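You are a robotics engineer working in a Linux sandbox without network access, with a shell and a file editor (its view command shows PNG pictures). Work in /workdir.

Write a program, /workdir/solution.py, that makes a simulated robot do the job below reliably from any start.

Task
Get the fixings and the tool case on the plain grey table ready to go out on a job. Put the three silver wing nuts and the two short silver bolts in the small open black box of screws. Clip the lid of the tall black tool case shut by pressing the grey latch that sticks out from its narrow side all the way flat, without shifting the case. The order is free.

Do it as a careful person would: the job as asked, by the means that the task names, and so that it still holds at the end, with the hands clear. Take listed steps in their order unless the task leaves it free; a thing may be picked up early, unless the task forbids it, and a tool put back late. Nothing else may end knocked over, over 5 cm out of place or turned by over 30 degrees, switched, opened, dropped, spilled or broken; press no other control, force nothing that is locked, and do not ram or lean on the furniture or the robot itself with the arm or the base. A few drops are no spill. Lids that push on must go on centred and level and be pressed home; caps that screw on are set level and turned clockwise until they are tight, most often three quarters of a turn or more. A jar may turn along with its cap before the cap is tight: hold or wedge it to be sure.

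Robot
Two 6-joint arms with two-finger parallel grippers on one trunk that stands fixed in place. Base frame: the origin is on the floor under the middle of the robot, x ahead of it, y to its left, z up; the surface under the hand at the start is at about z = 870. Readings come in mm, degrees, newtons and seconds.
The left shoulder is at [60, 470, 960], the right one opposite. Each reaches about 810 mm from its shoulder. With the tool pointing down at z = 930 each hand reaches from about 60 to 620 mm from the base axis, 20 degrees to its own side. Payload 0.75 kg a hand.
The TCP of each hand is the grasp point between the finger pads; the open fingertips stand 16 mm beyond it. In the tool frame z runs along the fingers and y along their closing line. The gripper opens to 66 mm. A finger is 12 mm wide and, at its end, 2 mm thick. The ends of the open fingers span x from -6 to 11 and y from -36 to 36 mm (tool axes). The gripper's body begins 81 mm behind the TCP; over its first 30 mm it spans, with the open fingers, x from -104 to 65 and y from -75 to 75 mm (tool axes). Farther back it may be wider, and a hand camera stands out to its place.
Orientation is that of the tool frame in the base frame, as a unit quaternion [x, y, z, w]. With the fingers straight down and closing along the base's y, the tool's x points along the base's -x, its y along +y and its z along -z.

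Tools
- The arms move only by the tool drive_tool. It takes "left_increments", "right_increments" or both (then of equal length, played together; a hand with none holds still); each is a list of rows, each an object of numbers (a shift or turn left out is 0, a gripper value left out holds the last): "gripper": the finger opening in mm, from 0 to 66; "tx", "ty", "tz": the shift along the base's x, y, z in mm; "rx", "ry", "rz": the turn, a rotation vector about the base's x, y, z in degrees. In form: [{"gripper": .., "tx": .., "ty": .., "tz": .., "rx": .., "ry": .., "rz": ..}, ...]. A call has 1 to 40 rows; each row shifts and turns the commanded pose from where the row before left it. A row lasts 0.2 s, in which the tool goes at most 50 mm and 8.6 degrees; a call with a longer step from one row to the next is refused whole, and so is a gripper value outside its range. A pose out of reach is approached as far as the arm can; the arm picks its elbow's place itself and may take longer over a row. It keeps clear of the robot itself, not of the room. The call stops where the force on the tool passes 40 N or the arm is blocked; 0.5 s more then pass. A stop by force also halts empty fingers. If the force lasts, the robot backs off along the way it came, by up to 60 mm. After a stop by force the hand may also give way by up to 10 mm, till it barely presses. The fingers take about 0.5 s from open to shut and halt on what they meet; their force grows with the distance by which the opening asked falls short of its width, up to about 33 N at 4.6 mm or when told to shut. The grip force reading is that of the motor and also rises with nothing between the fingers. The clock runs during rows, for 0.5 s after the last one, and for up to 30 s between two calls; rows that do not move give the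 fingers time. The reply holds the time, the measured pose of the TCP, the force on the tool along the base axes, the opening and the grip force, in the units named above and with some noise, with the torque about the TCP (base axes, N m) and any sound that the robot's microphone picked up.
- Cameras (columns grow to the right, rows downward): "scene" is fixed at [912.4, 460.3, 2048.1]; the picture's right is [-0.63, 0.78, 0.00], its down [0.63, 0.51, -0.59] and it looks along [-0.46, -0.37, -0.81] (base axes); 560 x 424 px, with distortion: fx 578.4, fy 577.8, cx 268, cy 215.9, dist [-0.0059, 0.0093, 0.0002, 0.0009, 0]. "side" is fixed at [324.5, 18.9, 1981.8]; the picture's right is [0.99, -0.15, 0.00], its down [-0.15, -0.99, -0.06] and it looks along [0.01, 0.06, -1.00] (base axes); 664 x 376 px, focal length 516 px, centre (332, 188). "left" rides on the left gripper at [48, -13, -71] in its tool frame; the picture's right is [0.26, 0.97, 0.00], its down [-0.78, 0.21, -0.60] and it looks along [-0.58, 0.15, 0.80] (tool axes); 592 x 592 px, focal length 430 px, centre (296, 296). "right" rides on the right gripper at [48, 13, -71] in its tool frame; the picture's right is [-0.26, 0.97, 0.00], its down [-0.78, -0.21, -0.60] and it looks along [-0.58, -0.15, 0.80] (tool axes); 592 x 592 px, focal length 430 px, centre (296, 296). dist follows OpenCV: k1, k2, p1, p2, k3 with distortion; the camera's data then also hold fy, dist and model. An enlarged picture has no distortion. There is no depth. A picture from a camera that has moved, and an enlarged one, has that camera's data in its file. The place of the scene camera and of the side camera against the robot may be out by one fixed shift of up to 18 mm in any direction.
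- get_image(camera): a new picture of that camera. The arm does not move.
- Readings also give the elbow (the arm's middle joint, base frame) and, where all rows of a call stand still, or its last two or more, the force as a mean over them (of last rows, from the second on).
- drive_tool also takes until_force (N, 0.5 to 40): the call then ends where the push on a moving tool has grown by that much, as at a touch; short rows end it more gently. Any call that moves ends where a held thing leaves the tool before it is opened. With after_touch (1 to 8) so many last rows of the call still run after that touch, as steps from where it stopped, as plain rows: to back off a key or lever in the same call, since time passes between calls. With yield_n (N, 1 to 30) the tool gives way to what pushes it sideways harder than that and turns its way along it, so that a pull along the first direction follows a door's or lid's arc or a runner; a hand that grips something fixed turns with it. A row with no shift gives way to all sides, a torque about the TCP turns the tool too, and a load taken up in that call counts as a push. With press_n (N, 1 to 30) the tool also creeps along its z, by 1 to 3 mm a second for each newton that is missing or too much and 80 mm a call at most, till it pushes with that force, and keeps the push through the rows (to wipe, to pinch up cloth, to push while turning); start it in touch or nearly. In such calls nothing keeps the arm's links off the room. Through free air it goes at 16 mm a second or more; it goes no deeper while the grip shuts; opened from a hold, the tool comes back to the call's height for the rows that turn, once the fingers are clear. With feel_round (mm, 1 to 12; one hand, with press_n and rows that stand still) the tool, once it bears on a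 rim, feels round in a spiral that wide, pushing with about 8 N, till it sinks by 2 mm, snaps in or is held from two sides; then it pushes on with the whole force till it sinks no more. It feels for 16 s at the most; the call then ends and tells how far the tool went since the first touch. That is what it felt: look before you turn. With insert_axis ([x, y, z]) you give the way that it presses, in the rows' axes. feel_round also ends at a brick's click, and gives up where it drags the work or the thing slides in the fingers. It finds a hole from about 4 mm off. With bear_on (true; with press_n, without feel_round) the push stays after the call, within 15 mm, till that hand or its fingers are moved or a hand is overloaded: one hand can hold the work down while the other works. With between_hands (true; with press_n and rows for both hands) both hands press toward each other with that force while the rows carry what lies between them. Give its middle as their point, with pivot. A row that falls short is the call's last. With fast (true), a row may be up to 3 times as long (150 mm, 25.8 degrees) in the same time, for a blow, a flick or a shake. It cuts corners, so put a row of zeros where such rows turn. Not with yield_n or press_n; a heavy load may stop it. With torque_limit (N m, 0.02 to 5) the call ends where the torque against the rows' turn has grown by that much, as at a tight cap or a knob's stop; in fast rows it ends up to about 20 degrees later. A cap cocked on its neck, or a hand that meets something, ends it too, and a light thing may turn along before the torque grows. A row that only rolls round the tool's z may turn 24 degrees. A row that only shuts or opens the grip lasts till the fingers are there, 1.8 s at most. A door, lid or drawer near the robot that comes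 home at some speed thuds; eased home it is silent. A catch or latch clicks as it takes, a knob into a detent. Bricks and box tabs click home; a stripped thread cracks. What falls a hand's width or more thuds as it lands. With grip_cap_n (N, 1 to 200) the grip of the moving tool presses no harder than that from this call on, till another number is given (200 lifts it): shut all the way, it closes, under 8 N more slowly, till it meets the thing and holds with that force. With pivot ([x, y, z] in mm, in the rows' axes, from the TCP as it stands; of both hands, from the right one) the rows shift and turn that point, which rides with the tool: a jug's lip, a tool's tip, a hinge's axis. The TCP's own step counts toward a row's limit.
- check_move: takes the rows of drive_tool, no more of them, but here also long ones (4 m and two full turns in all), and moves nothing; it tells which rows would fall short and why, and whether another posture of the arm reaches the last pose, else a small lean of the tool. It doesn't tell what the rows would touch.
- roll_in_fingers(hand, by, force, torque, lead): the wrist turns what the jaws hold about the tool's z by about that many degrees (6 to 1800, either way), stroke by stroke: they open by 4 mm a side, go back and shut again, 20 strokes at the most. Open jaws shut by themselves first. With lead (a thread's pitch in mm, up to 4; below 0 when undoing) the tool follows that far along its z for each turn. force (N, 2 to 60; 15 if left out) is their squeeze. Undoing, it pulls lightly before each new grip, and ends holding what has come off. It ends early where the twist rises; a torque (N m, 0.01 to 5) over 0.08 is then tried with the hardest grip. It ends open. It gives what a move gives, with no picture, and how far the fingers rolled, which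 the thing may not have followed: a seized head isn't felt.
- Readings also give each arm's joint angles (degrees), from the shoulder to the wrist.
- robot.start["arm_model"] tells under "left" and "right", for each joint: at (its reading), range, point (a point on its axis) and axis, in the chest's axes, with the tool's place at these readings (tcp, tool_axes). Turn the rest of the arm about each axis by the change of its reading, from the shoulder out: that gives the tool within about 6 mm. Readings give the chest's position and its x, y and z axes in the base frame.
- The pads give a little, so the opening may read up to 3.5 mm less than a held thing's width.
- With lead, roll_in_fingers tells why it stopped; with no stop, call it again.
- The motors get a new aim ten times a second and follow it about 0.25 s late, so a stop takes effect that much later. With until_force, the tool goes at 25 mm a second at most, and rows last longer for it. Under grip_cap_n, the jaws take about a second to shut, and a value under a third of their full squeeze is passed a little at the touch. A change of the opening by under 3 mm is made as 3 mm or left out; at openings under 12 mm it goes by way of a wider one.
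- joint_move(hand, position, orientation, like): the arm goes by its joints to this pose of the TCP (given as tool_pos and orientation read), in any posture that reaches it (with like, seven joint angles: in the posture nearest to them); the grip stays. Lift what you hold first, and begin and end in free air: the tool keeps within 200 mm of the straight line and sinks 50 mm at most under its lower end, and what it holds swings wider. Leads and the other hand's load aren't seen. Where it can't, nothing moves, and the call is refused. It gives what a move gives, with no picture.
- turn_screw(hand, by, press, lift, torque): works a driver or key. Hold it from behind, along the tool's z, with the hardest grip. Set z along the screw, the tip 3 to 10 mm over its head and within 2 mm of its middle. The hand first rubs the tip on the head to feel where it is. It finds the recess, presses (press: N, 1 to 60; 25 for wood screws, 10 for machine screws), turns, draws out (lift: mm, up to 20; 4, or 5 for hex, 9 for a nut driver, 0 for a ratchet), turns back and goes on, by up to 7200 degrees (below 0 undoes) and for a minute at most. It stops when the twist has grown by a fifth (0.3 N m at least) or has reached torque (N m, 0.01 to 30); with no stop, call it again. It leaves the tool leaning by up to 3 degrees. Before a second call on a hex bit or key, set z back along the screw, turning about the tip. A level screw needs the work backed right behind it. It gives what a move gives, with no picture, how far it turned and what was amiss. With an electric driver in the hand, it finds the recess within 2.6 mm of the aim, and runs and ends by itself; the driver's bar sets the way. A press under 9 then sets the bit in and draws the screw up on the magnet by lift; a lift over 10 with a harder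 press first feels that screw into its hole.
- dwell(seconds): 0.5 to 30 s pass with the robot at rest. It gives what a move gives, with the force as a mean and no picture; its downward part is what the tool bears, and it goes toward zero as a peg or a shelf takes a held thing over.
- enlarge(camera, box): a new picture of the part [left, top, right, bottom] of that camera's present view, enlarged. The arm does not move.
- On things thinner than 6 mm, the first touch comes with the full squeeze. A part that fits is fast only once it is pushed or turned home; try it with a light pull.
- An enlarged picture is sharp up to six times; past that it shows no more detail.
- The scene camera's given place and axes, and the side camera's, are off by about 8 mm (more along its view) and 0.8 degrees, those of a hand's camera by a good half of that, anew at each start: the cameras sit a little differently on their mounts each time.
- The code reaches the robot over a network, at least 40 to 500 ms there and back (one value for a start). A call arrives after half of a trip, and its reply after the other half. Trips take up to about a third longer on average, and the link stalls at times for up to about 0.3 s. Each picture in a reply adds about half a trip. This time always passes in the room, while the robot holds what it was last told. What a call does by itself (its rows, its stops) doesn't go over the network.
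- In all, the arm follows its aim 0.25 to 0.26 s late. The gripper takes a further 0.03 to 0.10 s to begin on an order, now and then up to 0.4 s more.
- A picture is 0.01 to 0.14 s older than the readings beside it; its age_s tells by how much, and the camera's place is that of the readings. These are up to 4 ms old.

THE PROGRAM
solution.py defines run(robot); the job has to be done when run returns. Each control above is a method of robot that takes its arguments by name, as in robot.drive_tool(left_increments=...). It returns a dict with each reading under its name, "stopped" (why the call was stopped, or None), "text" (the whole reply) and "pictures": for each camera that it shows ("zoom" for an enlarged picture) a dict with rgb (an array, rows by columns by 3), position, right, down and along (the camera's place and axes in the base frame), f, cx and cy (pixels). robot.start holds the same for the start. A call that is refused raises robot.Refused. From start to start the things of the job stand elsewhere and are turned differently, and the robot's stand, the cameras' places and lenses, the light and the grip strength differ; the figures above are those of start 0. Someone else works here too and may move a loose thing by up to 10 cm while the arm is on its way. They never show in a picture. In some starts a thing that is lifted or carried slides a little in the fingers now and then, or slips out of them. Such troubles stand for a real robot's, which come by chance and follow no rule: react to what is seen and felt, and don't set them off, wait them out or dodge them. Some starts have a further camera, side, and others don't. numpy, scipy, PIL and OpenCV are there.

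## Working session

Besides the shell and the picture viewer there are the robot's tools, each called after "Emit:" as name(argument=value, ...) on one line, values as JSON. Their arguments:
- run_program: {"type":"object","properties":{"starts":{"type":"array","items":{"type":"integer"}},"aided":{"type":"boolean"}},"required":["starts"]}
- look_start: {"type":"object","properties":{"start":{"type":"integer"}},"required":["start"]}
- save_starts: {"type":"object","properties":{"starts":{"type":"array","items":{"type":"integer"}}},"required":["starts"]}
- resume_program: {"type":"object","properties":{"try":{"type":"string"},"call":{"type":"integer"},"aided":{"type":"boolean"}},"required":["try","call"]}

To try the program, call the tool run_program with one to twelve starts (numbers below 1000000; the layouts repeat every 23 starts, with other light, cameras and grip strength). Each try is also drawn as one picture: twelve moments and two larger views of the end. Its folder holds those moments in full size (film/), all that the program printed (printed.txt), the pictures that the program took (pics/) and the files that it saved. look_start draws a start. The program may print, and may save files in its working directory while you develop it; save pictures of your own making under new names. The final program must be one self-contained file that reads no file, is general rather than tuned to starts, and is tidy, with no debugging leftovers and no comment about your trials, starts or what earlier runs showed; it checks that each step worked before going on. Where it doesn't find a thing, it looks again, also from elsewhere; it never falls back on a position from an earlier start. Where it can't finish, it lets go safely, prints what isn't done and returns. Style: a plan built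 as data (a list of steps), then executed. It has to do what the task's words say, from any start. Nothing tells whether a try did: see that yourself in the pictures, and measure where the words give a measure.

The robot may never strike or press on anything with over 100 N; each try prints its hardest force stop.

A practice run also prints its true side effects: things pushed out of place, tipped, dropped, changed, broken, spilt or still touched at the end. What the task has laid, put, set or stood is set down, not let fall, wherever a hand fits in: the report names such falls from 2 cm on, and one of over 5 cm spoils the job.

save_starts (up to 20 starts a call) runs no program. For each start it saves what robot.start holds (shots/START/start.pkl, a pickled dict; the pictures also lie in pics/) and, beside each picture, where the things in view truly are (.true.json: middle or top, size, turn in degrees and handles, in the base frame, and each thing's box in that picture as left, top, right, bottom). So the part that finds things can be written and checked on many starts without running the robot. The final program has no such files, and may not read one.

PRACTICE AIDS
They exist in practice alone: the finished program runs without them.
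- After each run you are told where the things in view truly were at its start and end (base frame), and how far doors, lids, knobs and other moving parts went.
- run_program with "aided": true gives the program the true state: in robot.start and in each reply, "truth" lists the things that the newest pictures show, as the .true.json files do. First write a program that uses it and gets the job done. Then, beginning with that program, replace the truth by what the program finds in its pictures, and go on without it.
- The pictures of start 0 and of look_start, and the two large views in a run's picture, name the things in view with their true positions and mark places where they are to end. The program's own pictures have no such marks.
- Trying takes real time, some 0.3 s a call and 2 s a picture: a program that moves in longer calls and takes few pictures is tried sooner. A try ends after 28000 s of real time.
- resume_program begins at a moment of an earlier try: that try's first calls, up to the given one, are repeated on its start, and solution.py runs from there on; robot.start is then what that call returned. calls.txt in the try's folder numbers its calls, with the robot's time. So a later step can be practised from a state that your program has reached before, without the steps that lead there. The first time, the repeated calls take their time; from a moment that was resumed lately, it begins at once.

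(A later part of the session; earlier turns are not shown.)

```bash
cd /workdir/dev; wc -l src/*.py; cat src/10_head.py src/20_view.py src/30_hand.py
```

```text
  166 src/10_head.py
   66 src/20_view.py
  235 src/30_hand.py
   86 src/40_calib.py
   97 src/50_case.py
  203 src/60_things.py
  148 src/70_plan.py
  318 src/80_job.py
 1319 total
"""Clip the tool case shut and put the wing nuts and the bolts in the box of screws.

Lengths are in mm and angles in radians, in the robot's base frame.  The working hand
first calibrates its own camera and joints from a round of pictures; every later place
is measured with that camera just before it is needed.
"""
import itertools
from dataclasses import dataclass

import cv2
import numpy as np
from scipy import ndimage, optimize
from scipy.spatial.distance import cdist
from scipy.spatial.transform import Rotation

DEBUG = False
DEG = np.pi / 180
UP = np.array([0.0, 0.0, 1.0])
NOTHING = np.empty((0, 3))

# The things of the job.
TABLE_HEIGHT = 870.0
PART_COUNT = 5
PART_SIZE = np.array([40.0, 14.0, 19.0])
NUT_HOLE, NUT_HUB, NUT_HUB_HEIGHT = 3.2, 6.0, 8.0
NUT_WING, NUT_WING_HEIGHT = 17.0, 16.5
BOLT_HEIGHT = 3.0
BOX_FOOT = np.array([110.0, 70.0])
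BOX_RIM = np.array([96.0, 57.0])
BOX_HEIGHT, BOX_FLOOR = 52.0, 4.0
CASE_SIZE = np.array([320.0, 180.0, 400.0])
CASE_HANDLE = (np.array([0.0, 20.0, 420.0]), np.array([150.0, 30.0, 44.0]))
LATCH_PIVOT = np.array([166.0, -62.0, 200.0])
LATCH_PLATE = (np.array([31.5, 6.0]), np.array([71.0, 4.0, 80.0]))
LATCH_WIDEST = 80 * DEG

# The robot.
FINGERTIP = np.array([3.0, 0.0, 16.0])
FINGERTIP_CORNER = 9.0
WIDE_OPEN = 66.0
JOINT_BAND = np.array([0.18, 0.42, 0.48, 0.28, 0.27, 0.26]) * DEG
BAND_PER_REACH = np.array([0, 0.0015, 0, 0, 0, 0]) * DEG
SAG_PER_REACH = np.array([0, 0.0029, 0, 0, 0, 0]) * DEG
FRICTION_FORCE, STIFFNESS = 8.0, 2.5
JOINT_DOUBT = np.array([0.1, 0.7, 1.0, 1.5, 2.0, 3.0]) * DEG
MOUNT_DOUBT = np.array([0.4 * DEG] * 3 + [3.0] * 3)
LONGEST_REACH = 586.0

# How the job is done.
LATCH_PRESS_RADIUS, LATCH_TOUCH = 60.0, 9.0
LATCH_AJAR, LATCH_FLAT = 25 * DEG, 3.5 * DEG
EMPTY_OPENING, HOLDING_FORCE = 0.6, 8.0
CARRY_HEIGHT = 85.0
FAINT_SCORE, SURE_SCORE = 0.25, 0.42


class Trouble(Exception):
    """A step did not work."""


# ---------------------------------------------------------------- geometry

def turn(axis, angle):
    """Rotation matrices about the x (0), y (1) or z (2) axis."""
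    angle = np.asarray(angle, float)
    i, j = (axis + 1) % 3, (axis + 2) % 3
    matrix = np.zeros(angle.shape + (3, 3))
    matrix[..., axis, axis] = 1
    matrix[..., i, i] = matrix[..., j, j] = np.cos(angle)
    matrix[..., j, i] = np.sin(angle)
    matrix[..., i, j] = -np.sin(angle)
    return matrix


def attitude(heading, tilt, lean=0.0):
    """Tool axes with the fingers tilted from straight down toward a heading, and leant aside."""
    return turn(2, heading) @ turn(1, np.pi - np.asarray(tilt)) @ turn(0, lean)


def level(angle):
    """The level unit vector at this angle from the x axis."""
    return turn(2, angle)[..., 0]


def bearing(vector):
    return np.arctan2(vector[..., 1], vector[..., 0])


def wrap(angle, period=2 * np.pi):
    return (angle + period / 2) % period - period / 2


def length(vector):
    return np.linalg.norm(vector, axis=-1)


def grid(*axes):
    """Every combination of the given values, one combination a row."""
    return np.stack(np.meshgrid(*axes, indexing="ij"), -1).reshape(-1, len(axes)).astype(float)


@dataclass
class Block:
    """An upright cuboid."""
    centre: np.ndarray
    size: np.ndarray
    yaw: float = 0.0

    def distance(self, points):
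        excess = np.abs((points - self.centre) @ turn(2, self.yaw)) - np.asarray(self.size) / 2
        return length(np.maximum(excess, 0)) + np.minimum(excess.max(-1), 0)

    def grown(self, margin):
        return Block(self.centre, self.size + 2 * margin, self.yaw)

    def sides(self, spacing):
        """Points that tile the four upright faces, and each tile's outward area."""
        points, areas = [], []
        for axis, sign in itertools.product((0, 1), (-1, 1)):
            counts = np.ceil(np.asarray(self.size) / spacing).astype(int)
            counts[axis] = 1
            tiles = grid(*[(np.arange(n) + 0.5) / n - 0.5 for n in counts])
            tiles[:, axis] = sign / 2
            area = np.zeros_like(tiles)
            area[:, axis] = sign * np.prod(self.size) / self.size[axis] / len(tiles)
            points.append(tiles * self.size)
            areas.append(area)
        axes = turn(2, self.yaw)
        return self.centre + np.vstack(points) @ axes.T, np.vstack(areas) @ axes.T


@dataclass
class Thing:
    """Something that stands on the table: the middle of its foot and its turn."""
    foot: np.ndarray
    yaw: float

    def at(self, offset):
        return self.foot + np.asarray(offset, float) @ turn(2, self.yaw).T

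    def block(self, size):
        return Block(self.at([0, 0, size[2] / 2]), np.asarray(size, float), self.yaw)


@dataclass
class Part(Thing):
    """A wing nut or a bolt, with its long way along its yaw."""
    score: float = 0.0
    upright_nut: bool = False


@dataclass
class Case(Thing):
    """The tool case.  Its yaw points out of the narrow side that bears the latch."""
    opening: float = LATCH_WIDEST

    def on_latch(self, opening, along, outward):
        """A point in the frame of the latch, when that stands open by this angle."""
        way = self.yaw + np.pi / 2 - opening
        return self.at(LATCH_PIVOT) + along * level(way) + outward * level(way - np.pi / 2)

    def plate(self):
        return Block(self.on_latch(self.opening, *LATCH_PLATE[0]), LATCH_PLATE[1], self.yaw + np.pi / 2 - self.opening)

    def blocks(self):
        return [self.block(CASE_SIZE), Block(self.at(CASE_HANDLE[0]), CASE_HANDLE[1], self.yaw), self.plate()]


# ---------------------------------------------------------------- pictures

class View:
    """A picture and the place of its camera."""

    def __init__(self, picture):
        self.rgb = picture["rgb"]
        self.grey = cv2.cvtColor(self.rgb, cv2.COLOR_RGB2GRAY).astype(np.float32)
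        self.position = np.array(picture["position"], float)
        self.axes = np.array([picture["right"], picture["down"], picture["along"]], float)
        self.focal = np.array([picture["f"], picture.get("fy", picture["f"])])
        self.centre = np.array([picture["cx"], picture["cy"]])
        self.free = np.ones(self.grey.shape, np.float32)

    def project(self, points):
        seen = (points - self.position) @ self.axes.T
        pixels = seen[..., :2] / np.maximum(seen[..., 2:], 1e-3) * self.focal + self.centre
        return np.clip(pixels, -1e4, 1e4)

    def sample(self, image, points):
        """The image's values where these points show; 0 outside the picture."""
        pixels = self.project(points).astype(np.float32)
        rows = pixels if pixels.ndim == 3 else pixels.reshape(1, -1, 2)
        values = cv2.remap(image, rows, None, cv2.INTER_LINEAR, borderValue=0)
        return values.reshape(pixels.shape[:-1] + image.shape[2:])

    def rays(self, points):
        """The rays to these points, in the camera's axes, at a depth of 1."""
        return np.c_[(self.project(points) - self.centre) / self.focal, np.ones(len(points))]


class Chart:
    """A level square, on which pictures are laid out as if seen from straight above."""

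    def __init__(self, centre, half, pitch):
        self.pitch, self.size = pitch, 2 * int(half / pitch) + 1
        self.corner = centre - np.array([1, 1, 0]) * (self.size // 2) * pitch

    def at(self, pixels):
        pixels = np.asarray(pixels, float)
        return self.corner + np.concatenate([pixels * self.pitch, np.zeros_like(pixels[..., :1])], -1)

    def pixels(self, points):
        return (points - self.corner)[..., :2] / self.pitch

    def draw(self, view, image, rise=0.0):
        """The view's image on the chart, when that is raised by so much."""
        to_camera = view.axes @ np.column_stack([[self.pitch, 0, 0], [0, self.pitch, 0],
                                                 self.corner + rise * UP - view.position])
        lens = np.array([[view.focal[0], 0, view.centre[0]], [0, view.focal[1], view.centre[1]], [0, 0, 1]])
        drawn = cv2.warpPerspective(image, lens @ to_camera, (self.size, self.size),
                                    flags=cv2.INTER_LINEAR | cv2.WARP_INVERSE_MAP)
        steps = np.arange(self.size)
        drawn[steps * to_camera[2, 0] + steps[:, None] * to_camera[2, 1] + to_camera[2, 2] < 10] = 0
        return drawn


class HandView(View):
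    """A hand camera's picture, with what is needed to correct the camera's place."""

    def __init__(self, picture, joints, opening):
        super().__init__(picture)
        self.joints, self.opening = joints, opening
        self.given = self.position, self.axes


# ---------------------------------------------------------------- the arms

def outline(xs, ys, zs, spacing=14.0):
    """Points on the surface of a cuboid."""
    points = grid(*[np.linspace(a, b, int(np.ceil((b - a) / spacing)) + 1) for a, b in (xs, ys, zs)])
    return points[((points == points.min(0)) | (points == points.max(0))).any(1)]


# The left gripper's rail, motor and cameras, in tool axes; the right one is its mirror image.
GRIPPER_BODY = np.vstack([
    outline((-22, 22), (-75, 75), (-98, -78), 20),
    outline((-62, 22), (-30, 30), (-135, -100), 25),
    outline((-108, -62), (-24, 24), (-135, -91), 24),
    outline((42, 65), (-25, 0), (-92, -68), 13),
])
FINGER_PROFILE = [(16, -3, 9, 2), (3, -8, 13, 7), (-10, -13, 17, 12), (-20, -17, 20, 15),
                  (-32, -21, 24, 17), (-50, -28, 29, 20), (-68, -20, 20, 20)]


def finger_points(opening):
    """Points on both fingers, in tool axes; the profile's rows hold z, both x limits and the thickness."""
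    one = np.vstack([grid(np.linspace(low, high, 3), [opening / 2, opening / 2 + thick], [z])
                     for z, low, high, thick in FINGER_PROFILE])
    return np.vstack([one, one * [1, -1, 1]])


class Hand:
    """One arm.  Its joints are heading, shoulder, elbow, forearm roll, wrist bend and spin."""

    def __init__(self, robot, side):
        self.robot, self.side = robot, side
        model = robot.start["arm_model"][side]
        points = np.array(model["point"] + [model["tcp"]])
        self.shoulder = points[1] + robot.start["chest position"]
        self.links = length(points[[3, 5, 7]] - points[[1, 3, 5]])
        self.body = GRIPPER_BODY * [1, np.sign(self.shoulder[1]), 1]
        self.offsets = np.zeros(6)
        self.mount_error = np.zeros(6)
        self.leads = np.zeros(6)
        self.take(robot.start)
        position, axes = self.forward(self.read_joints)
        camera = View(robot.start["pictures"][side])
        self.camera = View(robot.start["pictures"][side])
        self.mount = (camera.position - position) @ axes, camera.axes @ axes

    # Kinematics

    def skeleton(self, joints):
        """Elbow, wrist and the tool's axes."""
        heading, shoulder, elbow, roll, bend, spin = np.moveaxis(joints, -1, 0)
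        upper = turn(2, heading) @ turn(1, shoulder)
        fore = upper @ turn(1, elbow)
        at_elbow = self.shoulder + self.links[0] * upper[..., 2]
        at_wrist = at_elbow + self.links[1] * fore[..., 2]
        return at_elbow, at_wrist, fore @ turn(2, roll) @ turn(1, bend) @ turn(2, spin)

    def forward(self, joints):
        _, wrist, axes = self.skeleton(joints)
        return wrist + self.links[2] * axes[..., 2], axes

    def inverse(self, position, axes):
        """The joints for a tool pose, with the elbow up; stretched where it is out of reach."""
        upper, fore, hand = self.links
        wrist = position - hand * axes[..., 2] - self.shoulder
        elbow = np.arccos(np.clip((length(wrist) ** 2 - upper ** 2 - fore ** 2) / (2 * upper * fore), -1, 1))
        shoulder = (np.arctan2(length(wrist[..., :2]), wrist[..., 2])
                    - np.arctan2(fore * np.sin(elbow), upper + fore * np.cos(elbow)))
        rest = np.swapaxes(turn(2, bearing(wrist)) @ turn(1, shoulder + elbow), -1, -2) @ axes
        return np.stack([bearing(wrist), shoulder, elbow, np.arctan2(rest[..., 1, 2], rest[..., 0, 2]),
                         np.arccos(np.clip(rest[..., 2, 2], -1, 1)),
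                         np.arctan2(rest[..., 2, 1], -rest[..., 2, 0])], -1)

    def reach(self, joints):
        return length(self.skeleton(joints)[1] - self.shoulder)

    def comfortable(self, joints):
        """Whether the joints keep away from their limits and from singular postures."""
        low = np.array([-120, -50, 0, -125, 18, -165]) * DEG
        high = np.array([120, 78, 145, 125, 121, 165]) * DEG
        return ((joints > low) & (joints < high)).all(-1) & (self.reach(joints) < LONGEST_REACH)

    def clearance(self, joints, blocks, opening, extra=NOTHING):
        """The least distance from the arm, and further points in tool axes, to the blocks."""
        elbow, wrist, axes = self.skeleton(joints)
        position = wrist + self.links[2] * axes[..., 2]
        hull = np.vstack([self.body, finger_points(opening), extra])
        steps = np.linspace(0, 1, 9)[:, None]
        points = np.concatenate([
            position[..., None, :] + hull @ np.swapaxes(axes, -1, -2),
            wrist[..., None, :] + steps * (elbow - wrist)[..., None, :],
            wrist[..., None, :] + steps[1:4] * (position - wrist)[..., None, :]], -2)
        radii = np.r_[np.zeros(len(hull)), np.full(12, 36.0)]
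        return np.min([(block.distance(points) - radii).min(-1) for block in blocks], 0)

    # Readings

    def take(self, reply):
        self.reply = reply
        axes = Rotation.from_quat(reply[self.side + "_orientation"]).as_matrix()
        self.read_joints = self.inverse(np.array(reply[self.side + "_tool_pos"]), axes)
        self.opening = reply[self.side + "_gripper_width"]
        self.holding = self.opening > EMPTY_OPENING and reply[self.side + "_gripper_force"] > HOLDING_FORCE
        self.pressure = max(reply[self.side + "_wrist_force"][2] - FRICTION_FORCE, 0.0)

    @property
    def joints(self):
        return self.read_joints + self.offsets

    @property
    def pose(self):
        return self.forward(self.joints)

    @property
    def tip(self):
        position, axes = self.pose
        return position + axes @ FINGERTIP

    def tip_joints(self, tip, axes):
        """The joints that bring the fingertips to this point."""
        return self.inverse(tip - axes @ FINGERTIP, axes)

    # Camera

    def camera_in_tool(self, error):
        """The camera's place and axes in the tool's frame."""
        return self.mount[0] + error[3:], self.mount[1] @ Rotation.from_rotvec(error[:3]).as_matrix().T

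    def camera_pose(self, view, offsets, error):
        """Where the camera truly stood, given the joints' offsets and the mount's error."""
        (read, true), (read_axes, true_axes) = self.forward(view.joints + np.array([np.zeros(6), offsets]))
        place = (view.given[0] - read) @ read_axes + error[3:]
        axes = view.given[1] @ read_axes @ Rotation.from_rotvec(error[:3]).as_matrix().T
        return true + true_axes @ place, axes @ true_axes.T

    def in_picture(self, points, error):
        """The pixels of points given in the tool's frame."""
        self.camera.position, self.camera.axes = self.camera_in_tool(error)
        return self.camera.project(points)

    def correct(self, view):
        """Give the view its calibrated place, and mask the fingers in it."""
        view.position, view.axes = self.camera_pose(view, self.offsets, self.mount_error)
        view.free = np.ones(view.grey.shape, np.float32)
        points = finger_points(view.opening)
        for finger in np.split(points[points[:, 2] > -60], 2):
            pixels = self.in_picture(finger, self.mount_error)
            cv2.fillConvexPoly(view.free, cv2.convexHull(np.round(pixels).astype(np.int32)), 0.0)
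        view.free = cv2.erode(view.free, np.ones((9, 9), np.uint8))
        return view

    def look(self):
        picture = self.robot.get_image(camera=self.side)["pictures"][self.side]
        return self.correct(HandView(picture, self.read_joints, self.opening))

    # Motion

    def drive(self, rows):
        """Play rows; returns why they were stopped, or None."""
        for first in range(0, len(rows), 40):
            self.take(self.robot.drive_tool(**{self.side + "_increments": rows[first:first + 40]}))
            if self.reply["stopped"]:
                break
        return self.reply["stopped"]

    def grip(self, opening):
        if all(self.drive([{"gripper": float(opening)}, {}]) for _ in range(3)):
            raise Trouble("the fingers are stuck")

    def rows_between(self, start, goal, step):
        """Rows that take the commanded joints from start to goal."""
        ends, ends_axes = self.forward(np.array([start, goal]))
        count = max(length(ends[1] - ends[0]) / step, np.abs(goal - start).max() / (8 * DEG), 1)
        for count in itertools.count(int(np.ceil(count))):
            places, axes = self.forward(np.linspace(start, goal, count + 1))
            turns = Rotation.from_matrix(axes[1:] @ np.swapaxes(axes[:-1], -1, -2)).as_rotvec(degrees=True)
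            shifts = np.diff(places, axis=0)
            if length(shifts).max() < 45 and length(turns).max() < 8.3:
                return [dict(zip(("tx", "ty", "tz", "rx", "ry", "rz"), row))
                        for row in np.hstack([shifts, turns]).tolist()]

    def aim(self, joints, leads):
        """The joints to command so that the arm rests at the given ones, having come in these directions."""
        reach = length((self.skeleton(joints)[1] - self.shoulder)[:2])
        return joints - self.offsets + leads * (JOINT_BAND + BAND_PER_REACH * reach) - SAG_PER_REACH * reach

    def follow(self, path, step=32.0, opening=None):
        """Go through a list of joint vectors, leading each joint by its friction band, and come to rest."""
        joints, leads, rows = self.joints, self.leads, []
        for goal in path:
            moves = np.abs(goal - joints) > 0.05 * DEG
            goal, new_leads = np.where(moves, goal, joints), np.where(moves, np.sign(goal - joints), leads)
            if not rows:
                rows, leads = self.rows_between(self.aim(joints, leads), self.aim(joints, new_leads), 15.0), new_leads
            rows += self.rows_between(self.aim(joints, leads), self.aim(goal, new_leads), step)
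            joints, leads = goal, new_leads
        if opening is not None:
            rows[0]["gripper"] = float(opening)
        stopped = self.drive(rows + [{}, {}])
        if not stopped:
            self.leads = leads
        return stopped

    def relax(self):
        """Take the push off the joints and off what the fingers stand on, without moving."""
        rows = self.rows_between(self.aim(self.joints, self.leads), self.aim(self.joints, 0), 40.0)
        rows[0]["tz"] += min(self.pressure / STIFFNESS, 5.0)
        self.leads = np.zeros(6)
        self.drive(rows)

    def line(self, tip, axes=None, spacing=12.0):
        """Joint vectors that take the fingertips straight to a point, the tool turning to the axes."""
        start, start_axes = self.tip, self.pose[1]
        swing = Rotation.from_matrix((start_axes if axes is None else axes) @ start_axes.T).as_rotvec()
        shares = np.linspace(0, 1, int(length(tip - start) / spacing) + 2)[1:, None]
        return self.tip_joints(start + shares * (tip - start),
                               Rotation.from_rotvec(shares * swing).as_matrix() @ start_axes)

    def go(self, tip, axes, step=14.0):
        """Take the fingertips straight to a point in free air."""
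        if self.follow(self.line(tip, axes), step):
            raise Trouble("the hand met something on its way")

    def ease(self, tip, axes):
        """Take the fingertips to a point in short steps, or to a light touch; returns how far they stayed short."""
        short = length(tip - self.tip)
        way = (tip - self.tip) / short
        for rest in np.linspace(short, 0, int(short / 14) + 2)[1:]:
            if self.follow(self.line(tip - rest * way, axes), step=4.0) or self.pressure > 4:
                break
        else:
            if (tip - self.tip) @ way > 1.5:
                self.follow(self.line(tip, axes), step=4.0)
        return (tip - self.tip) @ way
```

```bash
cd /workdir/dev; cat src/40_calib.py src/50_case.py
```

```text
# ---------------------------------------------------------------- calibration

def features(view, chart):
    """Features of the view on the chart: their places there, their rays and their descriptions."""
    free = cv2.erode(chart.draw(view, view.free), np.ones((15, 15), np.uint8)) > 0.99
    light = np.log(chart.draw(view, cv2.GaussianBlur(view.grey, (0, 0), 0.6)) + 20)
    detail = light - cv2.GaussianBlur(light, (0, 0), 8)
    image = np.uint8(128 + 127 * detail / np.sqrt(detail ** 2 + 0.1))
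    sift = cv2.SIFT_create(contrastThreshold=0.015)
    points = {point.pt: point for point in sift.detect(image, free.astype(np.uint8))}.values()
    points = sorted(points, key=lambda point: -point.response)[:1500]
    for point in points:
        point.angle = 0
    points, looks = sift.compute(image, points)
    places = chart.at(np.reshape([point.pt for point in points], (-1, 2)) - 0.25)
    return places, view.rays(places), looks


def matched_rays(views, chart):
    """Features that pairs of views share: the views' numbers, and the rays in their cameras' axes."""
    found, matches = [features(view, chart) for view in views], []
    for i, j in itertools.combinations(range(len(views)), 2):
        (places, rays, looks), (other_places, other_rays, other_looks) = found[i], found[j]
        if min(len(places), len(other_places)) > 2:
            unlike = cdist(looks, other_looks) + 1e3 * (cdist(places, other_places) > 110)
            best, second = np.partition(unlike, 1)[:, :2].T
            partner = unlike.argmin(1)
            good = (best < 0.75 * np.minimum(second, 400)) & (unlike.argmin(0)[partner] == np.arange(len(best)))
            matches += [np.r_[i, j, a, b] for a, b in zip(rays[good], other_rays[partner[good]])]
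    matches = np.reshape(matches, (-1, 8))
    return matches[:, 0].astype(int), matches[:, 1].astype(int), matches[:, 2:5], matches[:, 5:]


def fingertip_corners(opening):
    return np.array([[FINGERTIP_CORNER, sign * opening / 2, FINGERTIP[2]] for sign in (-1, 1)])


def fingertip_pixels(hand, views):
    """Where the fingertips' near corners show.  The fingers are what stays dark in every view."""
    lightest = cv2.GaussianBlur(np.sort([view.grey for view in views], 0)[-2], (0, 0), 0.7)
    corners, zoom, half, pixels = fingertip_corners(views[0].opening), 4, 70, []
    for corner in corners:
        guess = hand.in_picture(corner, np.zeros(6))
        behind = hand.in_picture(corner + [[2, 4 * np.sign(corner[1]), -12], [-10, 0, 0]], np.zeros(6)) - guess
        outward = -(behind / length(behind)[:, None]).sum(0)
        left, top = np.round(guess).astype(int) - half
        patch = cv2.resize(lightest[top:top + 2 * half, left:left + 2 * half], None, fx=zoom, fy=zoom)
        dark = patch < (np.percentile(patch, 2) + np.percentile(patch, 75)) / 2
        labels, _ = ndimage.label(dark)
        rows, columns = np.nonzero(labels == 1 + np.argmax(np.bincount(labels[dark])[1:]))
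        farthest = np.argmax(columns * outward[0] + rows * outward[1])
        pixels.append((np.array([columns[farthest], rows[farthest]]) + 0.5) / zoom - 0.5 + [left, top])
    return np.array(pixels)


def calibrate(hand, views, chart):
    """Fit the joints' offsets and the camera's mount so that matched rays meet and the fingertips fit."""
    first, second, first_rays, second_rays = matched_rays(views, chart)
    corners, corner_pixels = fingertip_corners(views[0].opening), fingertip_pixels(hand, views)
    doubt = np.r_[JOINT_DOUBT, MOUNT_DOUBT]

    def misses(values):
        offsets, error = np.split(values * doubt, 2)
        places, axes = map(np.array, zip(*[hand.camera_pose(view, offsets, error) for view in views]))
        a, b = np.einsum("ni,nij->nj", first_rays, axes[first]), np.einsum("ni,nij->nj", second_rays, axes[second])
        base = places[second] - places[first]
        lines = np.c_[np.einsum("nij,nj->ni", axes[second, :2], np.cross(base, a)),
                      np.einsum("nij,nj->ni", axes[first, :2], np.cross(base, b))]
        rays = views[0].focal[0] * (np.cross(base, a) * b).sum(1) / (length(lines) + 1e-9)
        return np.r_[rays, (hand.in_picture(corners, error) - corner_pixels).ravel(), values]

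    values, count = np.zeros(12), len(first)
    for spread in np.geomspace(12, 0.6, 16):
        now = misses(values)
        slopes = np.array([(misses(values + 1e-3 * unit) - now) / 1e-3 for unit in np.eye(12)]).T
        weights = np.r_[0.7 / (1 + (now[:count] / spread) ** 2) / max(spread, 1), np.full(4, 1.5), np.ones(12)]
        values = values - np.linalg.lstsq(slopes * weights[:, None], now * weights, rcond=None)[0]
    now = np.abs(misses(values))
    if DEBUG: print(count, (now[:count] < 1).sum(), np.median(now[:count][now[:count]<2]).round(2), now[count:count+4], np.bincount(np.r_[first[now[:count]<1], second[now[:count]<1]]), 'sd', np.sqrt(np.diag(np.linalg.inv((slopes * weights[:, None]).T @ (slopes * weights[:, None]))))*doubt/np.r_[[DEG]*9,1,1,1])
    if (now[:count] < 1).sum() < 60 or now[count:count + 4].max() > 4:
        raise Trouble("the hand camera could not be calibrated")
    hand.offsets, hand.mount_error = np.split(values * doubt, 2)
    for view in views:
        hand.correct(view)


# ---------------------------------------------------------------- finding the case

def blackness(view, blur):
    """1 where the picture is as black as the case's sides, -1 where it is lighter, 0 on the fingers."""
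    dark, light = np.percentile(view.grey[view.free > 0], [2, 85])
    margin = (dark + 0.2 * (light - dark) - cv2.GaussianBlur(view.grey, (0, 0), 0.8)) / (0.08 * (light - dark))
    return cv2.GaussianBlur(np.clip(margin, -1, 1).astype(np.float32) * view.free, (0, 0), blur)


def cover(view, image, points, areas):
    """The sum of the image over the pixels that tiles facing the camera would cover."""
    sight = view.position - points
    facing = np.maximum((sight * areas).sum(-1), 0)
    depth = np.maximum(-sight @ view.axes[2], 20.0)
    return (view.sample(image, points) * facing * view.focal[0] ** 2 / depth ** 3).sum(-1)


def case_fit(case, views, images, spacing):
    """How black the pictures are where the case's sides would show, the grey latch left out."""
    body = case.block(CASE_SIZE)
    sides, (plate, areas) = body.sides(spacing), case.plate().sides(spacing / 2.5)
    outward, score = level(case.yaw), 0.0
    for view, image in zip(views, images):
        sight = plate - view.position
        onward = (CASE_SIZE[0] / 2 - (plate - case.foot) @ outward) / np.minimum(sight @ outward, -1.0)
        hides = np.clip(1 - body.distance(plate + onward[:, None] * sight) / 2, 0, 1)
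        score += cover(view, image, *sides) - cover(view, image, plate, areas * hides[:, None])
    return score


def refine_case(case, views, stages=((6.0, 10.0, 12.0), (2.0, 5.0, 3.0))):
    """The best fit near this one, and its score.  A stage holds the blur, the tiles' size and the first step."""
    def moved(step):
        yaw = case.yaw + step[2] / 150
        foot = case.at([LATCH_PIVOT[0] + step[0], step[1], 0]) - LATCH_PIVOT[0] * level(yaw)
        return Case(foot, yaw, np.clip(case.opening + step[3] / 50, -5 * DEG, LATCH_WIDEST))

    for blur, spacing, reach in stages:
        images = [blackness(view, blur) for view in views]
        case = max((Case(case.foot, case.yaw, angle) for angle in np.arange(2, 80, 12) * DEG),
                   key=lambda tried: case_fit(tried, views, images, spacing))
        best = optimize.minimize(lambda step: -case_fit(moved(step), views, images, spacing),
                                 np.zeros(4), method="Nelder-Mead",
                                 options=dict(initial_simplex=reach * np.eye(5, 4, -1), xatol=reach / 20, fatol=10))
        case = moved(best.x)
    return case, -best.fun


def spot_case(views, table):
    """Search the pictures for the case, anywhere within the arms' reach, with its latch toward the robot's middle."""
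    def facing_in(foot, yaw):
        return Case(foot, wrap(yaw + np.pi * (level(yaw) @ foot > 0)))

    images = [blackness(view, 3.0) for view in views]
    feet = grid(np.arange(250, 800, 25), np.arange(-600, 601, 25), [table])
    seeds = []
    for yaw in np.arange(0, 180, 10) * DEG:
        points, areas = Case(np.zeros(3), yaw).block(CASE_SIZE).sides(35.0)
        scores = sum(cover(view, image, feet[:, None] + points, areas) for view, image in zip(views, images))
        seeds.append((scores.max(), facing_in(feet[scores.argmax()], yaw)))
    seeds = [max(seeds[first:first + 6], key=lambda seed: seed[0])[1] for first in (0, 6, 12)]
    case, score = max((refine_case(seed, views, [(3.0, 10.0, 12.0)]) for seed in seeds), key=lambda fit: fit[1])
    if score < 0.01 * images[0].size:
        raise Trouble("the tool case was not seen")
    return facing_in(case.foot, case.yaw)


def measure_latch(case, views):
    """The case, shifted and with its latch turned so that the latch's outline fits the pictures; or None."""
    along = np.linspace(-0.8, 0.8, 12)
    outward = np.vstack([grid(0 * along, [0], [-1, 1]), grid([-1, 1], [0], 0 * along)])
    front = np.vstack([grid(along, [-1], [-1, 1]), grid([-1, 1], [-1], along)]) * LATCH_PLATE[1] / 2

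    def moved(step):
        return Case(case.at(step[:3]), case.yaw, step[3] / 50)

    def misfit(step, images, gap):
        plate, total = moved(step).plate(), 0.0
        axes = turn(2, plate.yaw)
        for view, image in zip(views, images):
            side_shows = (((view.position - plate.centre) @ axes - front) * outward).sum(1, keepdims=True) > 0
            edge = np.where(side_shows, front * [1, -1, 1], front)
            points = plate.centre + np.array([edge - gap * outward, edge + gap * outward]) @ axes.T
            total += view.sample(image, points).mean(1) @ [1, -1]
        return total

    seeds = [np.array([0, 0, 0, 50 * angle]) for angle in np.arange(0, 80, 15) * DEG]
    for blur, gap in ((6.0, 4.0), (1.5, 1.0)):
        images = [blackness(view, blur) for view in views]
        fits = [optimize.minimize(misfit, seed, (images, gap), "Nelder-Mead",
                                  options=dict(initial_simplex=seed + gap * np.eye(5, 4, -1))) for seed in seeds]
        best = min(fits, key=lambda fit: fit.fun)
        seeds = [best.x]
    if DEBUG: print(best.x, best.fun)
    return moved(best.x * [1, 1, 0, 1]) if best.fun < -0.6 * len(views) and length(best.x[:3]) < 25 else None
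```

```bash
cd /workdir/dev; cat src/60_things.py src/70_plan.py
```

```text
# ---------------------------------------------------------------- finding the box and the parts

def soften(image, spread):
    return cv2.GaussianBlur(image.astype(np.float32), (0, 0), spread)


def narrow_light(image, chart):
    """What stands out light in spots and lines of a few millimetres' width."""
    width = 2 * int(3.5 / chart.pitch) + 1
    return cv2.morphologyEx(image, cv2.MORPH_TOPHAT, np.ones((width, width), np.uint8))


def unhidden(view, blocks):
    """The view's free pixels, less those that show one of the blocks."""
    free = view.free.copy()
    for block in blocks:
        points = block.sides(25.0)[0]
        corners = block.centre + grid(*[[-0.5, 0.5]] * 3) * block.size @ turn(2, block.yaw).T
        points = np.vstack([points, corners])
        points = points[(points - view.position) @ view.axes[2] > 30]
        if len(points) > 2:
            cv2.fillConvexPoly(free, cv2.convexHull(np.round(view.project(points)).astype(np.int32)), 0.0)
    return free


def rim_points(box, spacing=3.0, outset=0.0):
    """Points along the four sides of the box's rim, a side to a row."""
    along = np.linspace(-0.42, 0.42, int(BOX_RIM[0] / spacing))
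    sides = np.array([grid(along, [-0.5]), grid(along, [0.5]), grid([-0.5], along), grid([0.5], along)])
    return box.at(np.concatenate([sides * (BOX_RIM + 2 * outset), np.full((4, len(along), 1), BOX_HEIGHT)], -1))


def rim_light(views, chart):
    """How much each place at the rim's height looks like a thin, pale, yellowish line; and where it is seen."""
    lights = sightings = 0
    for view in views:
        rgb = chart.draw(view, view.rgb, BOX_HEIGHT).astype(np.float32)
        line = narrow_light(np.log(soften(1.5 * rgb[..., 1] - 0.5 * rgb[..., 2], 0.5).clip(0) + 15), chart)
        seen = chart.draw(view, view.free, BOX_HEIGHT) > 0.99
        lights += soften(np.minimum(line, 0.5) * 2 * seen, 1 / chart.pitch)
        sightings += soften(seen, 1 / chart.pitch)
    return lights / np.maximum(sightings, 1) - 0.12 * np.minimum(sightings, 1), np.minimum(sightings, 1)


def refine_box(box, views, least=0.1):
    """The box fitted to the part of its rim that the views show; None if it does not stand about there."""
    chart = Chart(box.foot, 75, 0.7)
    light, seen = rim_light(views, chart)
    shown = values_at(seen, chart, rim_points(box)) > 0.9

    def moved(step):
        return Thing(box.at([step[0], step[1], 0]), box.yaw + step[2] / 50)

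    def shine(step, outset=0.0):
        return values_at(light, chart, rim_points(moved(step), outset=outset)) * shown

    def misfit(step):
        return 4e-4 * step @ step - shine(step).mean()

    step = min(grid(np.arange(-6, 7, 1.5), np.arange(-6, 7, 1.5), [-2, 0, 2]), key=misfit)
    step = optimize.minimize(misfit, step, method="Nelder-Mead",
                             options=dict(initial_simplex=step + np.eye(4, 3, -1), xatol=0.1)).x
    across = np.array([shine(step, outset).sum(1) for outset in range(-4, 5)]) / np.maximum(shown.sum(1), 1)
    ridges = (across[2:-2] - (across[:-4] + across[4:]) / 2).max(0)[shown.mean(1) > 0.25]
    if DEBUG: print('box', step, ridges * 100, shown.mean(1) * 100)
    return moved(step) if (ridges > least).sum() >= max(len(ridges) - 1, 2) and length(step) < 9 else None


def find_box(views, chart):
    """The box, found by its pale rim anywhere on the chart, or None."""
    light, size = rim_light(views, chart)[0], 2 * int(BOX_RIM[0] * 0.6 / chart.pitch) + 1
    fits = []
    for yaw in np.arange(0, 180, 3) * DEG:
        sides = []
        for side in rim_points(Thing(np.zeros(3), yaw), 2.0):
            kernel = np.zeros((size, size), np.float32)
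            columns, rows = np.round(side[:, :2] / chart.pitch + size // 2).astype(int).T
            np.add.at(kernel, (rows, columns), 1 / len(side))
            sides.append(cv2.filter2D(light, -1, kernel, borderType=cv2.BORDER_CONSTANT))
        scores = np.sort(sides, 0)[:3].mean(0)
        fits.append((scores.max(), Thing(chart.at(np.unravel_index(scores.argmax(), scores.shape)[::-1]), yaw)))
    return refine_box(max(fits, key=lambda fit: fit[0])[1], views, 0.04)


def contrast(view, free, chart, rise):
    """How much lighter than its surroundings each place at this height is; and where it is seen."""
    grey = chart.draw(view, view.grey, rise)
    seen = cv2.erode(chart.draw(view, free, rise), np.ones((3, 3), np.uint8)) > 0.99
    if seen.any():
        grey[~seen] = np.median(grey[seen])
    ground = cv2.medianBlur(grey.astype(np.uint8), 2 * int(14 / chart.pitch) + 1).astype(np.float32)
    return np.log((grey + 15) / (ground + 15)) * seen, seen.astype(np.float32)


def table_rise(views, chart):
    """How far above the chart the views' patterns agree best: that is where the table's top lies."""
    patterns = []
    for view in views:
        light = np.log(view.grey + 15)
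        detail = soften(light, 1.0) - soften(light, 4.0)
        patterns.append(detail / np.sqrt(soften(detail ** 2, 6.0) + 1e-4) * view.free)

    def discord(rise):
        drawn = np.array([chart.draw(view, pattern, rise) for view, pattern in zip(views, patterns)])
        return (drawn ** 2).sum() - (drawn.sum(0) ** 2).sum()

    coarse = min(np.arange(-39.0, 40.0, 3.0), key=discord)
    return optimize.minimize_scalar(discord, bounds=(coarse - 3, coarse + 3), options=dict(xatol=0.2)).x


def values_at(image, chart, points):
    pixels = np.moveaxis(chart.pixels(points), -1, 0)[::-1]
    return ndimage.map_coordinates(image, pixels, order=1)


def peaks(scores, chart, least):
    """The scores that are the highest within a part's reach and pass the least, with their places."""
    rows, columns = np.nonzero((scores > least) & (scores == ndimage.maximum_filter(scores, int(24 / chart.pitch))))
    return list(zip(scores[rows, columns], chart.at(np.c_[columns, rows])))


def steepness(view, chart):
    sight = view.position - chart.at(grid(*[np.arange(chart.size)] * 2)[:, ::-1])
    return (sight[:, 2] / length(sight)).reshape(chart.size, chart.size).astype(np.float32)


def find_nuts(views, frees, chart):
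    """Wing nuts that stand upright: a light ring round a dark hole, with a light wing to either side."""
    steps = np.arange(-int(8.5 / chart.pitch), int(8.5 / chart.pitch) + 1) * chart.pitch
    radius = np.hypot(steps, steps[:, None])
    disc = np.float32(radius < 8.5)
    ring = soften(np.select([radius < NUT_HOLE, radius < NUT_HUB], [-1.0, 1.0], -0.2), 0.6 / chart.pitch)
    ring = (ring - ring[disc > 0].mean()) * disc
    ring /= np.linalg.norm(ring)
    glints, votes, weights = [], 0, 0
    for view, free in zip(views, frees):
        light, seen = contrast(view, free, chart, NUT_HUB_HEIGHT)
        light = soften(light, 0.5 / chart.pitch)
        spread = cv2.filter2D(light ** 2, -1, disc) - cv2.filter2D(light, -1, disc) ** 2 / disc.sum()
        weight = cv2.erode(seen, np.uint8(radius < NUT_HUB)) * steepness(view, chart) ** 4
        votes += weight * cv2.filter2D(light, -1, ring) / np.sqrt(spread + 0.06 ** 2 * disc.sum())
        weights += weight
        glints.append(soften(narrow_light(light, chart), 0.8 / chart.pitch))
    nuts, yaws = [], np.arange(0, 360, 2) * DEG
    for score, foot in peaks(votes / np.maximum(weights, 0.15), chart, 0.42):
        tips, shine = foot + NUT_WING * level(yaws) + NUT_WING_HEIGHT * UP, 0
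        for view, glint in zip(views, glints):
            above = view.position[2] - foot[2]
            drawn = view.position + (tips - view.position) * (above - NUT_HUB_HEIGHT) / (above - NUT_WING_HEIGHT)
            on_ring = length((drawn - foot)[:, :2]) < NUT_HUB + 2
            shine += np.where(on_ring, 0.08, np.minimum(values_at(glint, chart, drawn), 0.3))
        shine = np.sqrt(shine + 0.02).reshape(2, -1).sum(0)
        nuts.append(Part(foot, yaws[ndimage.gaussian_filter1d(shine, 2, mode="wrap").argmax()], score, True))
    return nuts


def find_bars(views, frees, chart):
    """Bolts, and nuts that lie on their side: short streaks of light and shade on plain ground."""
    layers, glints = [], []
    for view, free in zip(views, frees):
        light, seen = contrast(view, free, chart, BOLT_HEIGHT)
        light, unseen = soften(light, 0.4 / chart.pitch), (seen < 1) | (steepness(view, chart) < 0.3)
        layers.append(np.ma.array(soften(np.minimum(np.abs(light), 0.2) / 0.2, 1.3 / chart.pitch), mask=unseen))
        glints.append(np.ma.array(np.clip(light - 0.06, 0, 0.2) / 0.2, mask=unseen))
    fused, glint = np.ma.median(np.ma.stack(layers), 0), np.ma.stack(glints).mean(0).filled(0)
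    busy, beside = fused.filled(0), fused.filled(0.3)
    beyond = ndimage.maximum_filter(fused.filled(0.5), int(7 / chart.pitch))
    rows, columns = np.nonzero(busy > 0.25)
    places = chart.at(np.c_[columns, rows])
    probes = [(busy, grid(np.linspace(-12, 12, 5), [0], [0])), (beyond, grid([-27, 27], [0], [0])),
              (beside, grid([-12, 0, 12], [-13, 13], [0]))]
    scores, turns = np.zeros((2,) + busy.shape)
    for yaw in np.arange(0, 180, 6) * DEG:
        shaft, ends, sides = (values_at(image, chart, places + (offsets @ turn(2, yaw).T)[:, None])
                              for image, offsets in probes)
        score = (shaft.min(0) + shaft.mean(0)) / 2 - ends.mean(0) - sides.mean(0)
        better = score > scores[rows, columns]
        scores[rows[better], columns[better]], turns[rows[better], columns[better]] = score[better], yaw
    bars, spots = [], grid(np.arange(-22, 23), np.arange(-8, 9), [0]).reshape(45, 17, 3)
    for score, foot in peaks(scores, chart, FAINT_SCORE):
        bar = Part(foot, values_at(turns, chart, foot[None])[0], score)
        for _ in range(3):
            weights = np.clip(values_at(busy, chart, bar.at(spots)) - 0.2, 1e-6, 0.15)
            middles, filled = weights @ spots[0, :, 1] / weights.sum(1), np.minimum(weights.sum(1), 0.6)
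            slope, side = np.polyfit(spots[:, 0, 0], middles, 1, w=filled)
            bar = Part(bar.at([filled @ spots[:, 0, 0] / filled.sum(), side, 0]), bar.yaw + slope, score)
        bar.score *= min(values_at(glint, chart, bar.at(spots[5:-5, 4:-4])).mean() / 0.08, 1)
        if bar.score > FAINT_SCORE:
            bars.append(bar)
    return bars


def find_parts(views, chart, blocks):
    """The wing nuts and bolts that the views show on the chart, the surest first."""
    frees = [unhidden(view, blocks) for view in views]
    parts = []
    for found in (find_nuts(views, frees, chart), find_bars(views, frees, chart)):
        for part in sorted(found, key=lambda part: -part.score):
            if all(length(part.foot - other.foot) > (20 if other.upright_nut else 12) for other in parts):
                parts.append(part)
    return parts


# ---------------------------------------------------------------- planning

# Kinds of grasp: their cost, the fingers' turn from the part's long way (degrees), their opening,
# the height at which they cross the part, and the widest skew and lean (degrees).
NUT_GRASPS = [(0, 0, 35.0, 4.5, 40, 9), (6, 90, 50.0, 13.0, 20, 9)]
BAR_GRASPS = [(0, 0, 30.0, 3.5, 20, 6), (10, 90, 50.0, 3.5, 16, 3)]


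def first_clear(hand, joints, costs, blocks, margin):
    """The number of the cheapest posture that is comfortable and clear of the blocks, or None."""
    usable = np.flatnonzero(hand.comfortable(joints) & np.isfinite(costs))
    usable = usable[np.argsort(costs[usable])]
    for first in range(0, len(usable), 50):
        batch = usable[first:first + 50]
        clear = batch[hand.clearance(joints[batch], blocks, WIDE_OPEN) > margin]
        if len(clear):
            return clear[0]
    return None


def viewpoint(hand, blocks, target, heading, tilt, distance, margin, over_fingers):
    """A posture near the wished one that has the target in the picture's middle, or over the fingers."""
    changes = grid(np.arange(-120, 121, 15) * DEG, np.arange(-30, 41, 10) * DEG, [0.8, 1.0, 1.2, 1.5, 1.9])
    axes = attitude(heading + changes[:, 0], tilt + changes[:, 1])
    place, camera_axes = hand.camera_in_tool(hand.mount_error)
    sights = distance * changes[:, 2:] * (axes @ ([0, -0.42 * over_fingers, 1] @ camera_axes))
    joints = hand.inverse(target - sights - axes @ place, axes)
    costs = length(np.c_[changes[:, 0], 2 * changes[:, 1], 2 * np.log(changes[:, 2])])
    rays = target - np.linspace(0, 1, 30)[:, None, None] * sights
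    for block in blocks:
        if block.distance(target) > 1:
            costs[block.distance(rays).min(0) < 0] = np.inf
    best = first_clear(hand, joints, costs, blocks, margin)
    if best is None:
        raise Trouble("there is no place to look from")
    return joints[best]


def route(hand, goal, blocks, margin, opening, held):
    """Joint vectors that lead to the goal and keep clear of the blocks."""
    start, shares = hand.joints, np.linspace(0, 1, 15)[:, None, None]
    ends = hand.clearance(np.array([start, goal]), blocks, opening, held)
    needed = np.minimum(margin, np.r_[ends[0] + 40 * shares.ravel(), ends[1] + 40 * shares.ravel()[::-1]] - 2)

    def shortfall(vias):
        joints = np.concatenate([start + shares * (vias - start), vias + shares * (goal - vias)])
        return np.maximum(needed[:, None] - hand.clearance(joints, blocks, opening, held), 0).max(0)

    if shortfall((start + goal)[None] / 2)[0] == 0:
        return [goal]
    places, axes = hand.forward(np.linspace(start, goal, 5))
    lifts = grid([-140, -70, 0], [-70, 0, 70, 140], [0, 60, 130]) * [1, np.sign(hand.shoulder[1]), 1]
    vias = hand.inverse(places + lifts[:, None], np.broadcast_to(axes, (len(lifts), 5, 3, 3))).reshape(-1, 6)
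    vias = vias[hand.comfortable(vias)]
    vias = vias[np.argsort(length(vias - start) + length(vias - goal))]
    for first in range(0, len(vias), 10):
        clear = np.flatnonzero(shortfall(vias[first:first + 10]) == 0)
        if len(clear):
            return [vias[first + clear[0]], goal]
    raise Trouble("there is no clear way for the arm")


@dataclass
class Approach:
    """A straight way in along the tool's axis, which ends with the fingertips at a point."""
    tip: np.ndarray
    axes: np.ndarray
    opening: float
    cost: float = np.inf

    def above(self, height):
        """The point on the way in that lies this much higher than its end."""
        return self.tip + height * self.axes[..., 2] / self.axes[..., 2, 2:]


def plan_push(hand, case, tips):
    """The tool's axes with which the shut fingertips can go through these points at the latch."""
    choices = grid(np.arange(-20, 51, 5) * DEG, np.arange(45, 91, 5) * DEG)
    axes = attitude(case.yaw + np.pi + choices[:, 0], choices[:, 1])
    pushes = hand.tip_joints(tips, axes[:, None])
    costs = length(choices - [22 * DEG, 70 * DEG]) + np.maximum(hand.reach(pushes).max(1) - 540, 0) / 100
    costs[~hand.comfortable(pushes).all(1) | (hand.clearance(pushes[:, -1], case.blocks()[:2], 0.0) < 4)] = np.inf
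    if not np.isfinite(costs.min()):
        raise Trouble("the latch is out of reach")
    return axes[costs.argmin()]


def cheapest(hand, ways, costs, blocks, held=NOTHING):
    """Of many approaches, the one that best combines a low cost with room to the blocks."""
    joints = np.array([hand.tip_joints(ways.above(height), ways.axes) for height in (0.0, 32.0, CARRY_HEIGHT)])
    costs = costs + np.maximum(hand.reach(joints).max(0) - 540, 0) / 25 + length(joints[-1] - hand.joints) / 10
    usable = np.flatnonzero(hand.comfortable(joints).all(0) & np.isfinite(costs))
    usable = usable[np.argsort(costs[usable])]
    best = Approach(ways.tip[0], ways.axes[0], ways.opening)
    for first in range(0, len(usable), 200):
        batch = usable[first:first + 200]
        if costs[batch[0]] + 4 > best.cost:
            break
        clear = hand.clearance(joints[:, batch], blocks, ways.opening, held).min(0)
        totals = np.where(clear > 1, costs[batch] + 30 / np.clip(clear - 0.5, 0.5, 25), np.inf)
        if totals.min() < best.cost:
            number = batch[totals.argmin()]
            best = Approach(ways.tip[number], ways.axes[number], ways.opening, totals.min())
    return best


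def plan_grasp(hand, part, blocks):
    """An approach that ends with the open fingers on the table at the part's sides, or else at its ends."""
    grasps = []
    for cost, facing, opening, height, widest_skew, widest_lean in NUT_GRASPS if part.upright_nut else BAR_GRASPS:
        flip, skew, tilt, lean = grid([facing, facing + 180], np.linspace(-widest_skew, widest_skew, 9),
                                      np.arange(-45, 49, 3), np.linspace(-widest_lean, widest_lean, 7)).T
        axes = attitude(part.yaw + (flip + skew) * DEG, tilt * DEG, lean * DEG)
        lowest = ((finger_points(opening) - FINGERTIP) @ axes[:, 2].T).min(0)
        tips = Approach(part.at([0, 0, height]), axes, opening).above(-lowest[:, None] - height)
        costs = cost + 3 * (skew / widest_skew) ** 2 + (tilt / 25) ** 2 + 3 * np.abs(lean / widest_lean)
        costs[((hand.body - FINGERTIP) @ axes[:, 2].T).min(0) - lowest < 8] = np.inf
        grasps.append(cheapest(hand, Approach(tips, axes, opening), costs, blocks))
    grasp = min(grasps, key=lambda way: way.cost)
    if np.isinf(grasp.cost):
        raise Trouble("the hand finds no way to the part")
    return grasp


def held_points(grasp, part):
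    """The corners of the gripped part in the tool's frame."""
    return (part.at(grid([-21, 21], [-5, 5], [0, 15])) - grasp.tip) @ grasp.axes + FINGERTIP


def plan_release(hand, box, held, opening, stowed, blocks):
    """An approach that ends with the held part low in the box, beside or on the ones stowed before."""
    slot, heap = 18 * (stowed % 3 - 1), 14 if stowed else 6
    heading, skew, tilt, lean, along, gap = grid(np.arange(0, 360, 90), [-12, 0, 12], np.arange(-25, 26, 5),
                                                 np.arange(-21, 22, 7), [-18, 0, 18], [0, 7, 15]).T
    axes = attitude(box.yaw + (heading + skew) * DEG, tilt * DEG, lean * DEG)
    mouths = box.at(np.c_[along, np.zeros_like(along), np.full_like(along, BOX_HEIGHT - 6)])
    lowest = ((np.vstack([held, finger_points(opening)]) - FINGERTIP) @ axes[:, 2].T).min(0)
    tips = Approach(mouths, axes, opening).above((BOX_FLOOR + heap + gap - lowest - BOX_HEIGHT + 6)[:, None])
    costs = (skew / 10) ** 2 + (tilt / 20) ** 2 + (lean / 15) ** 2 + np.abs(along - slot) / 8 + (gap / 3) ** 2
    walls = [Block(box.at(np.r_[side * (BOX_RIM / 2 + 20), BOX_HEIGHT / 2]),
                   np.r_[np.where(side, 40, BOX_RIM + 80), BOX_HEIGHT + 8], box.yaw)
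             for side in np.array([[1, 0], [-1, 0], [0, 1], [0, -1]])]
    release = cheapest(hand, Approach(tips, axes, opening), costs, walls + blocks, held)
    if np.isinf(release.cost):
        raise Trouble("the hand finds no way into the box")
    return release
```

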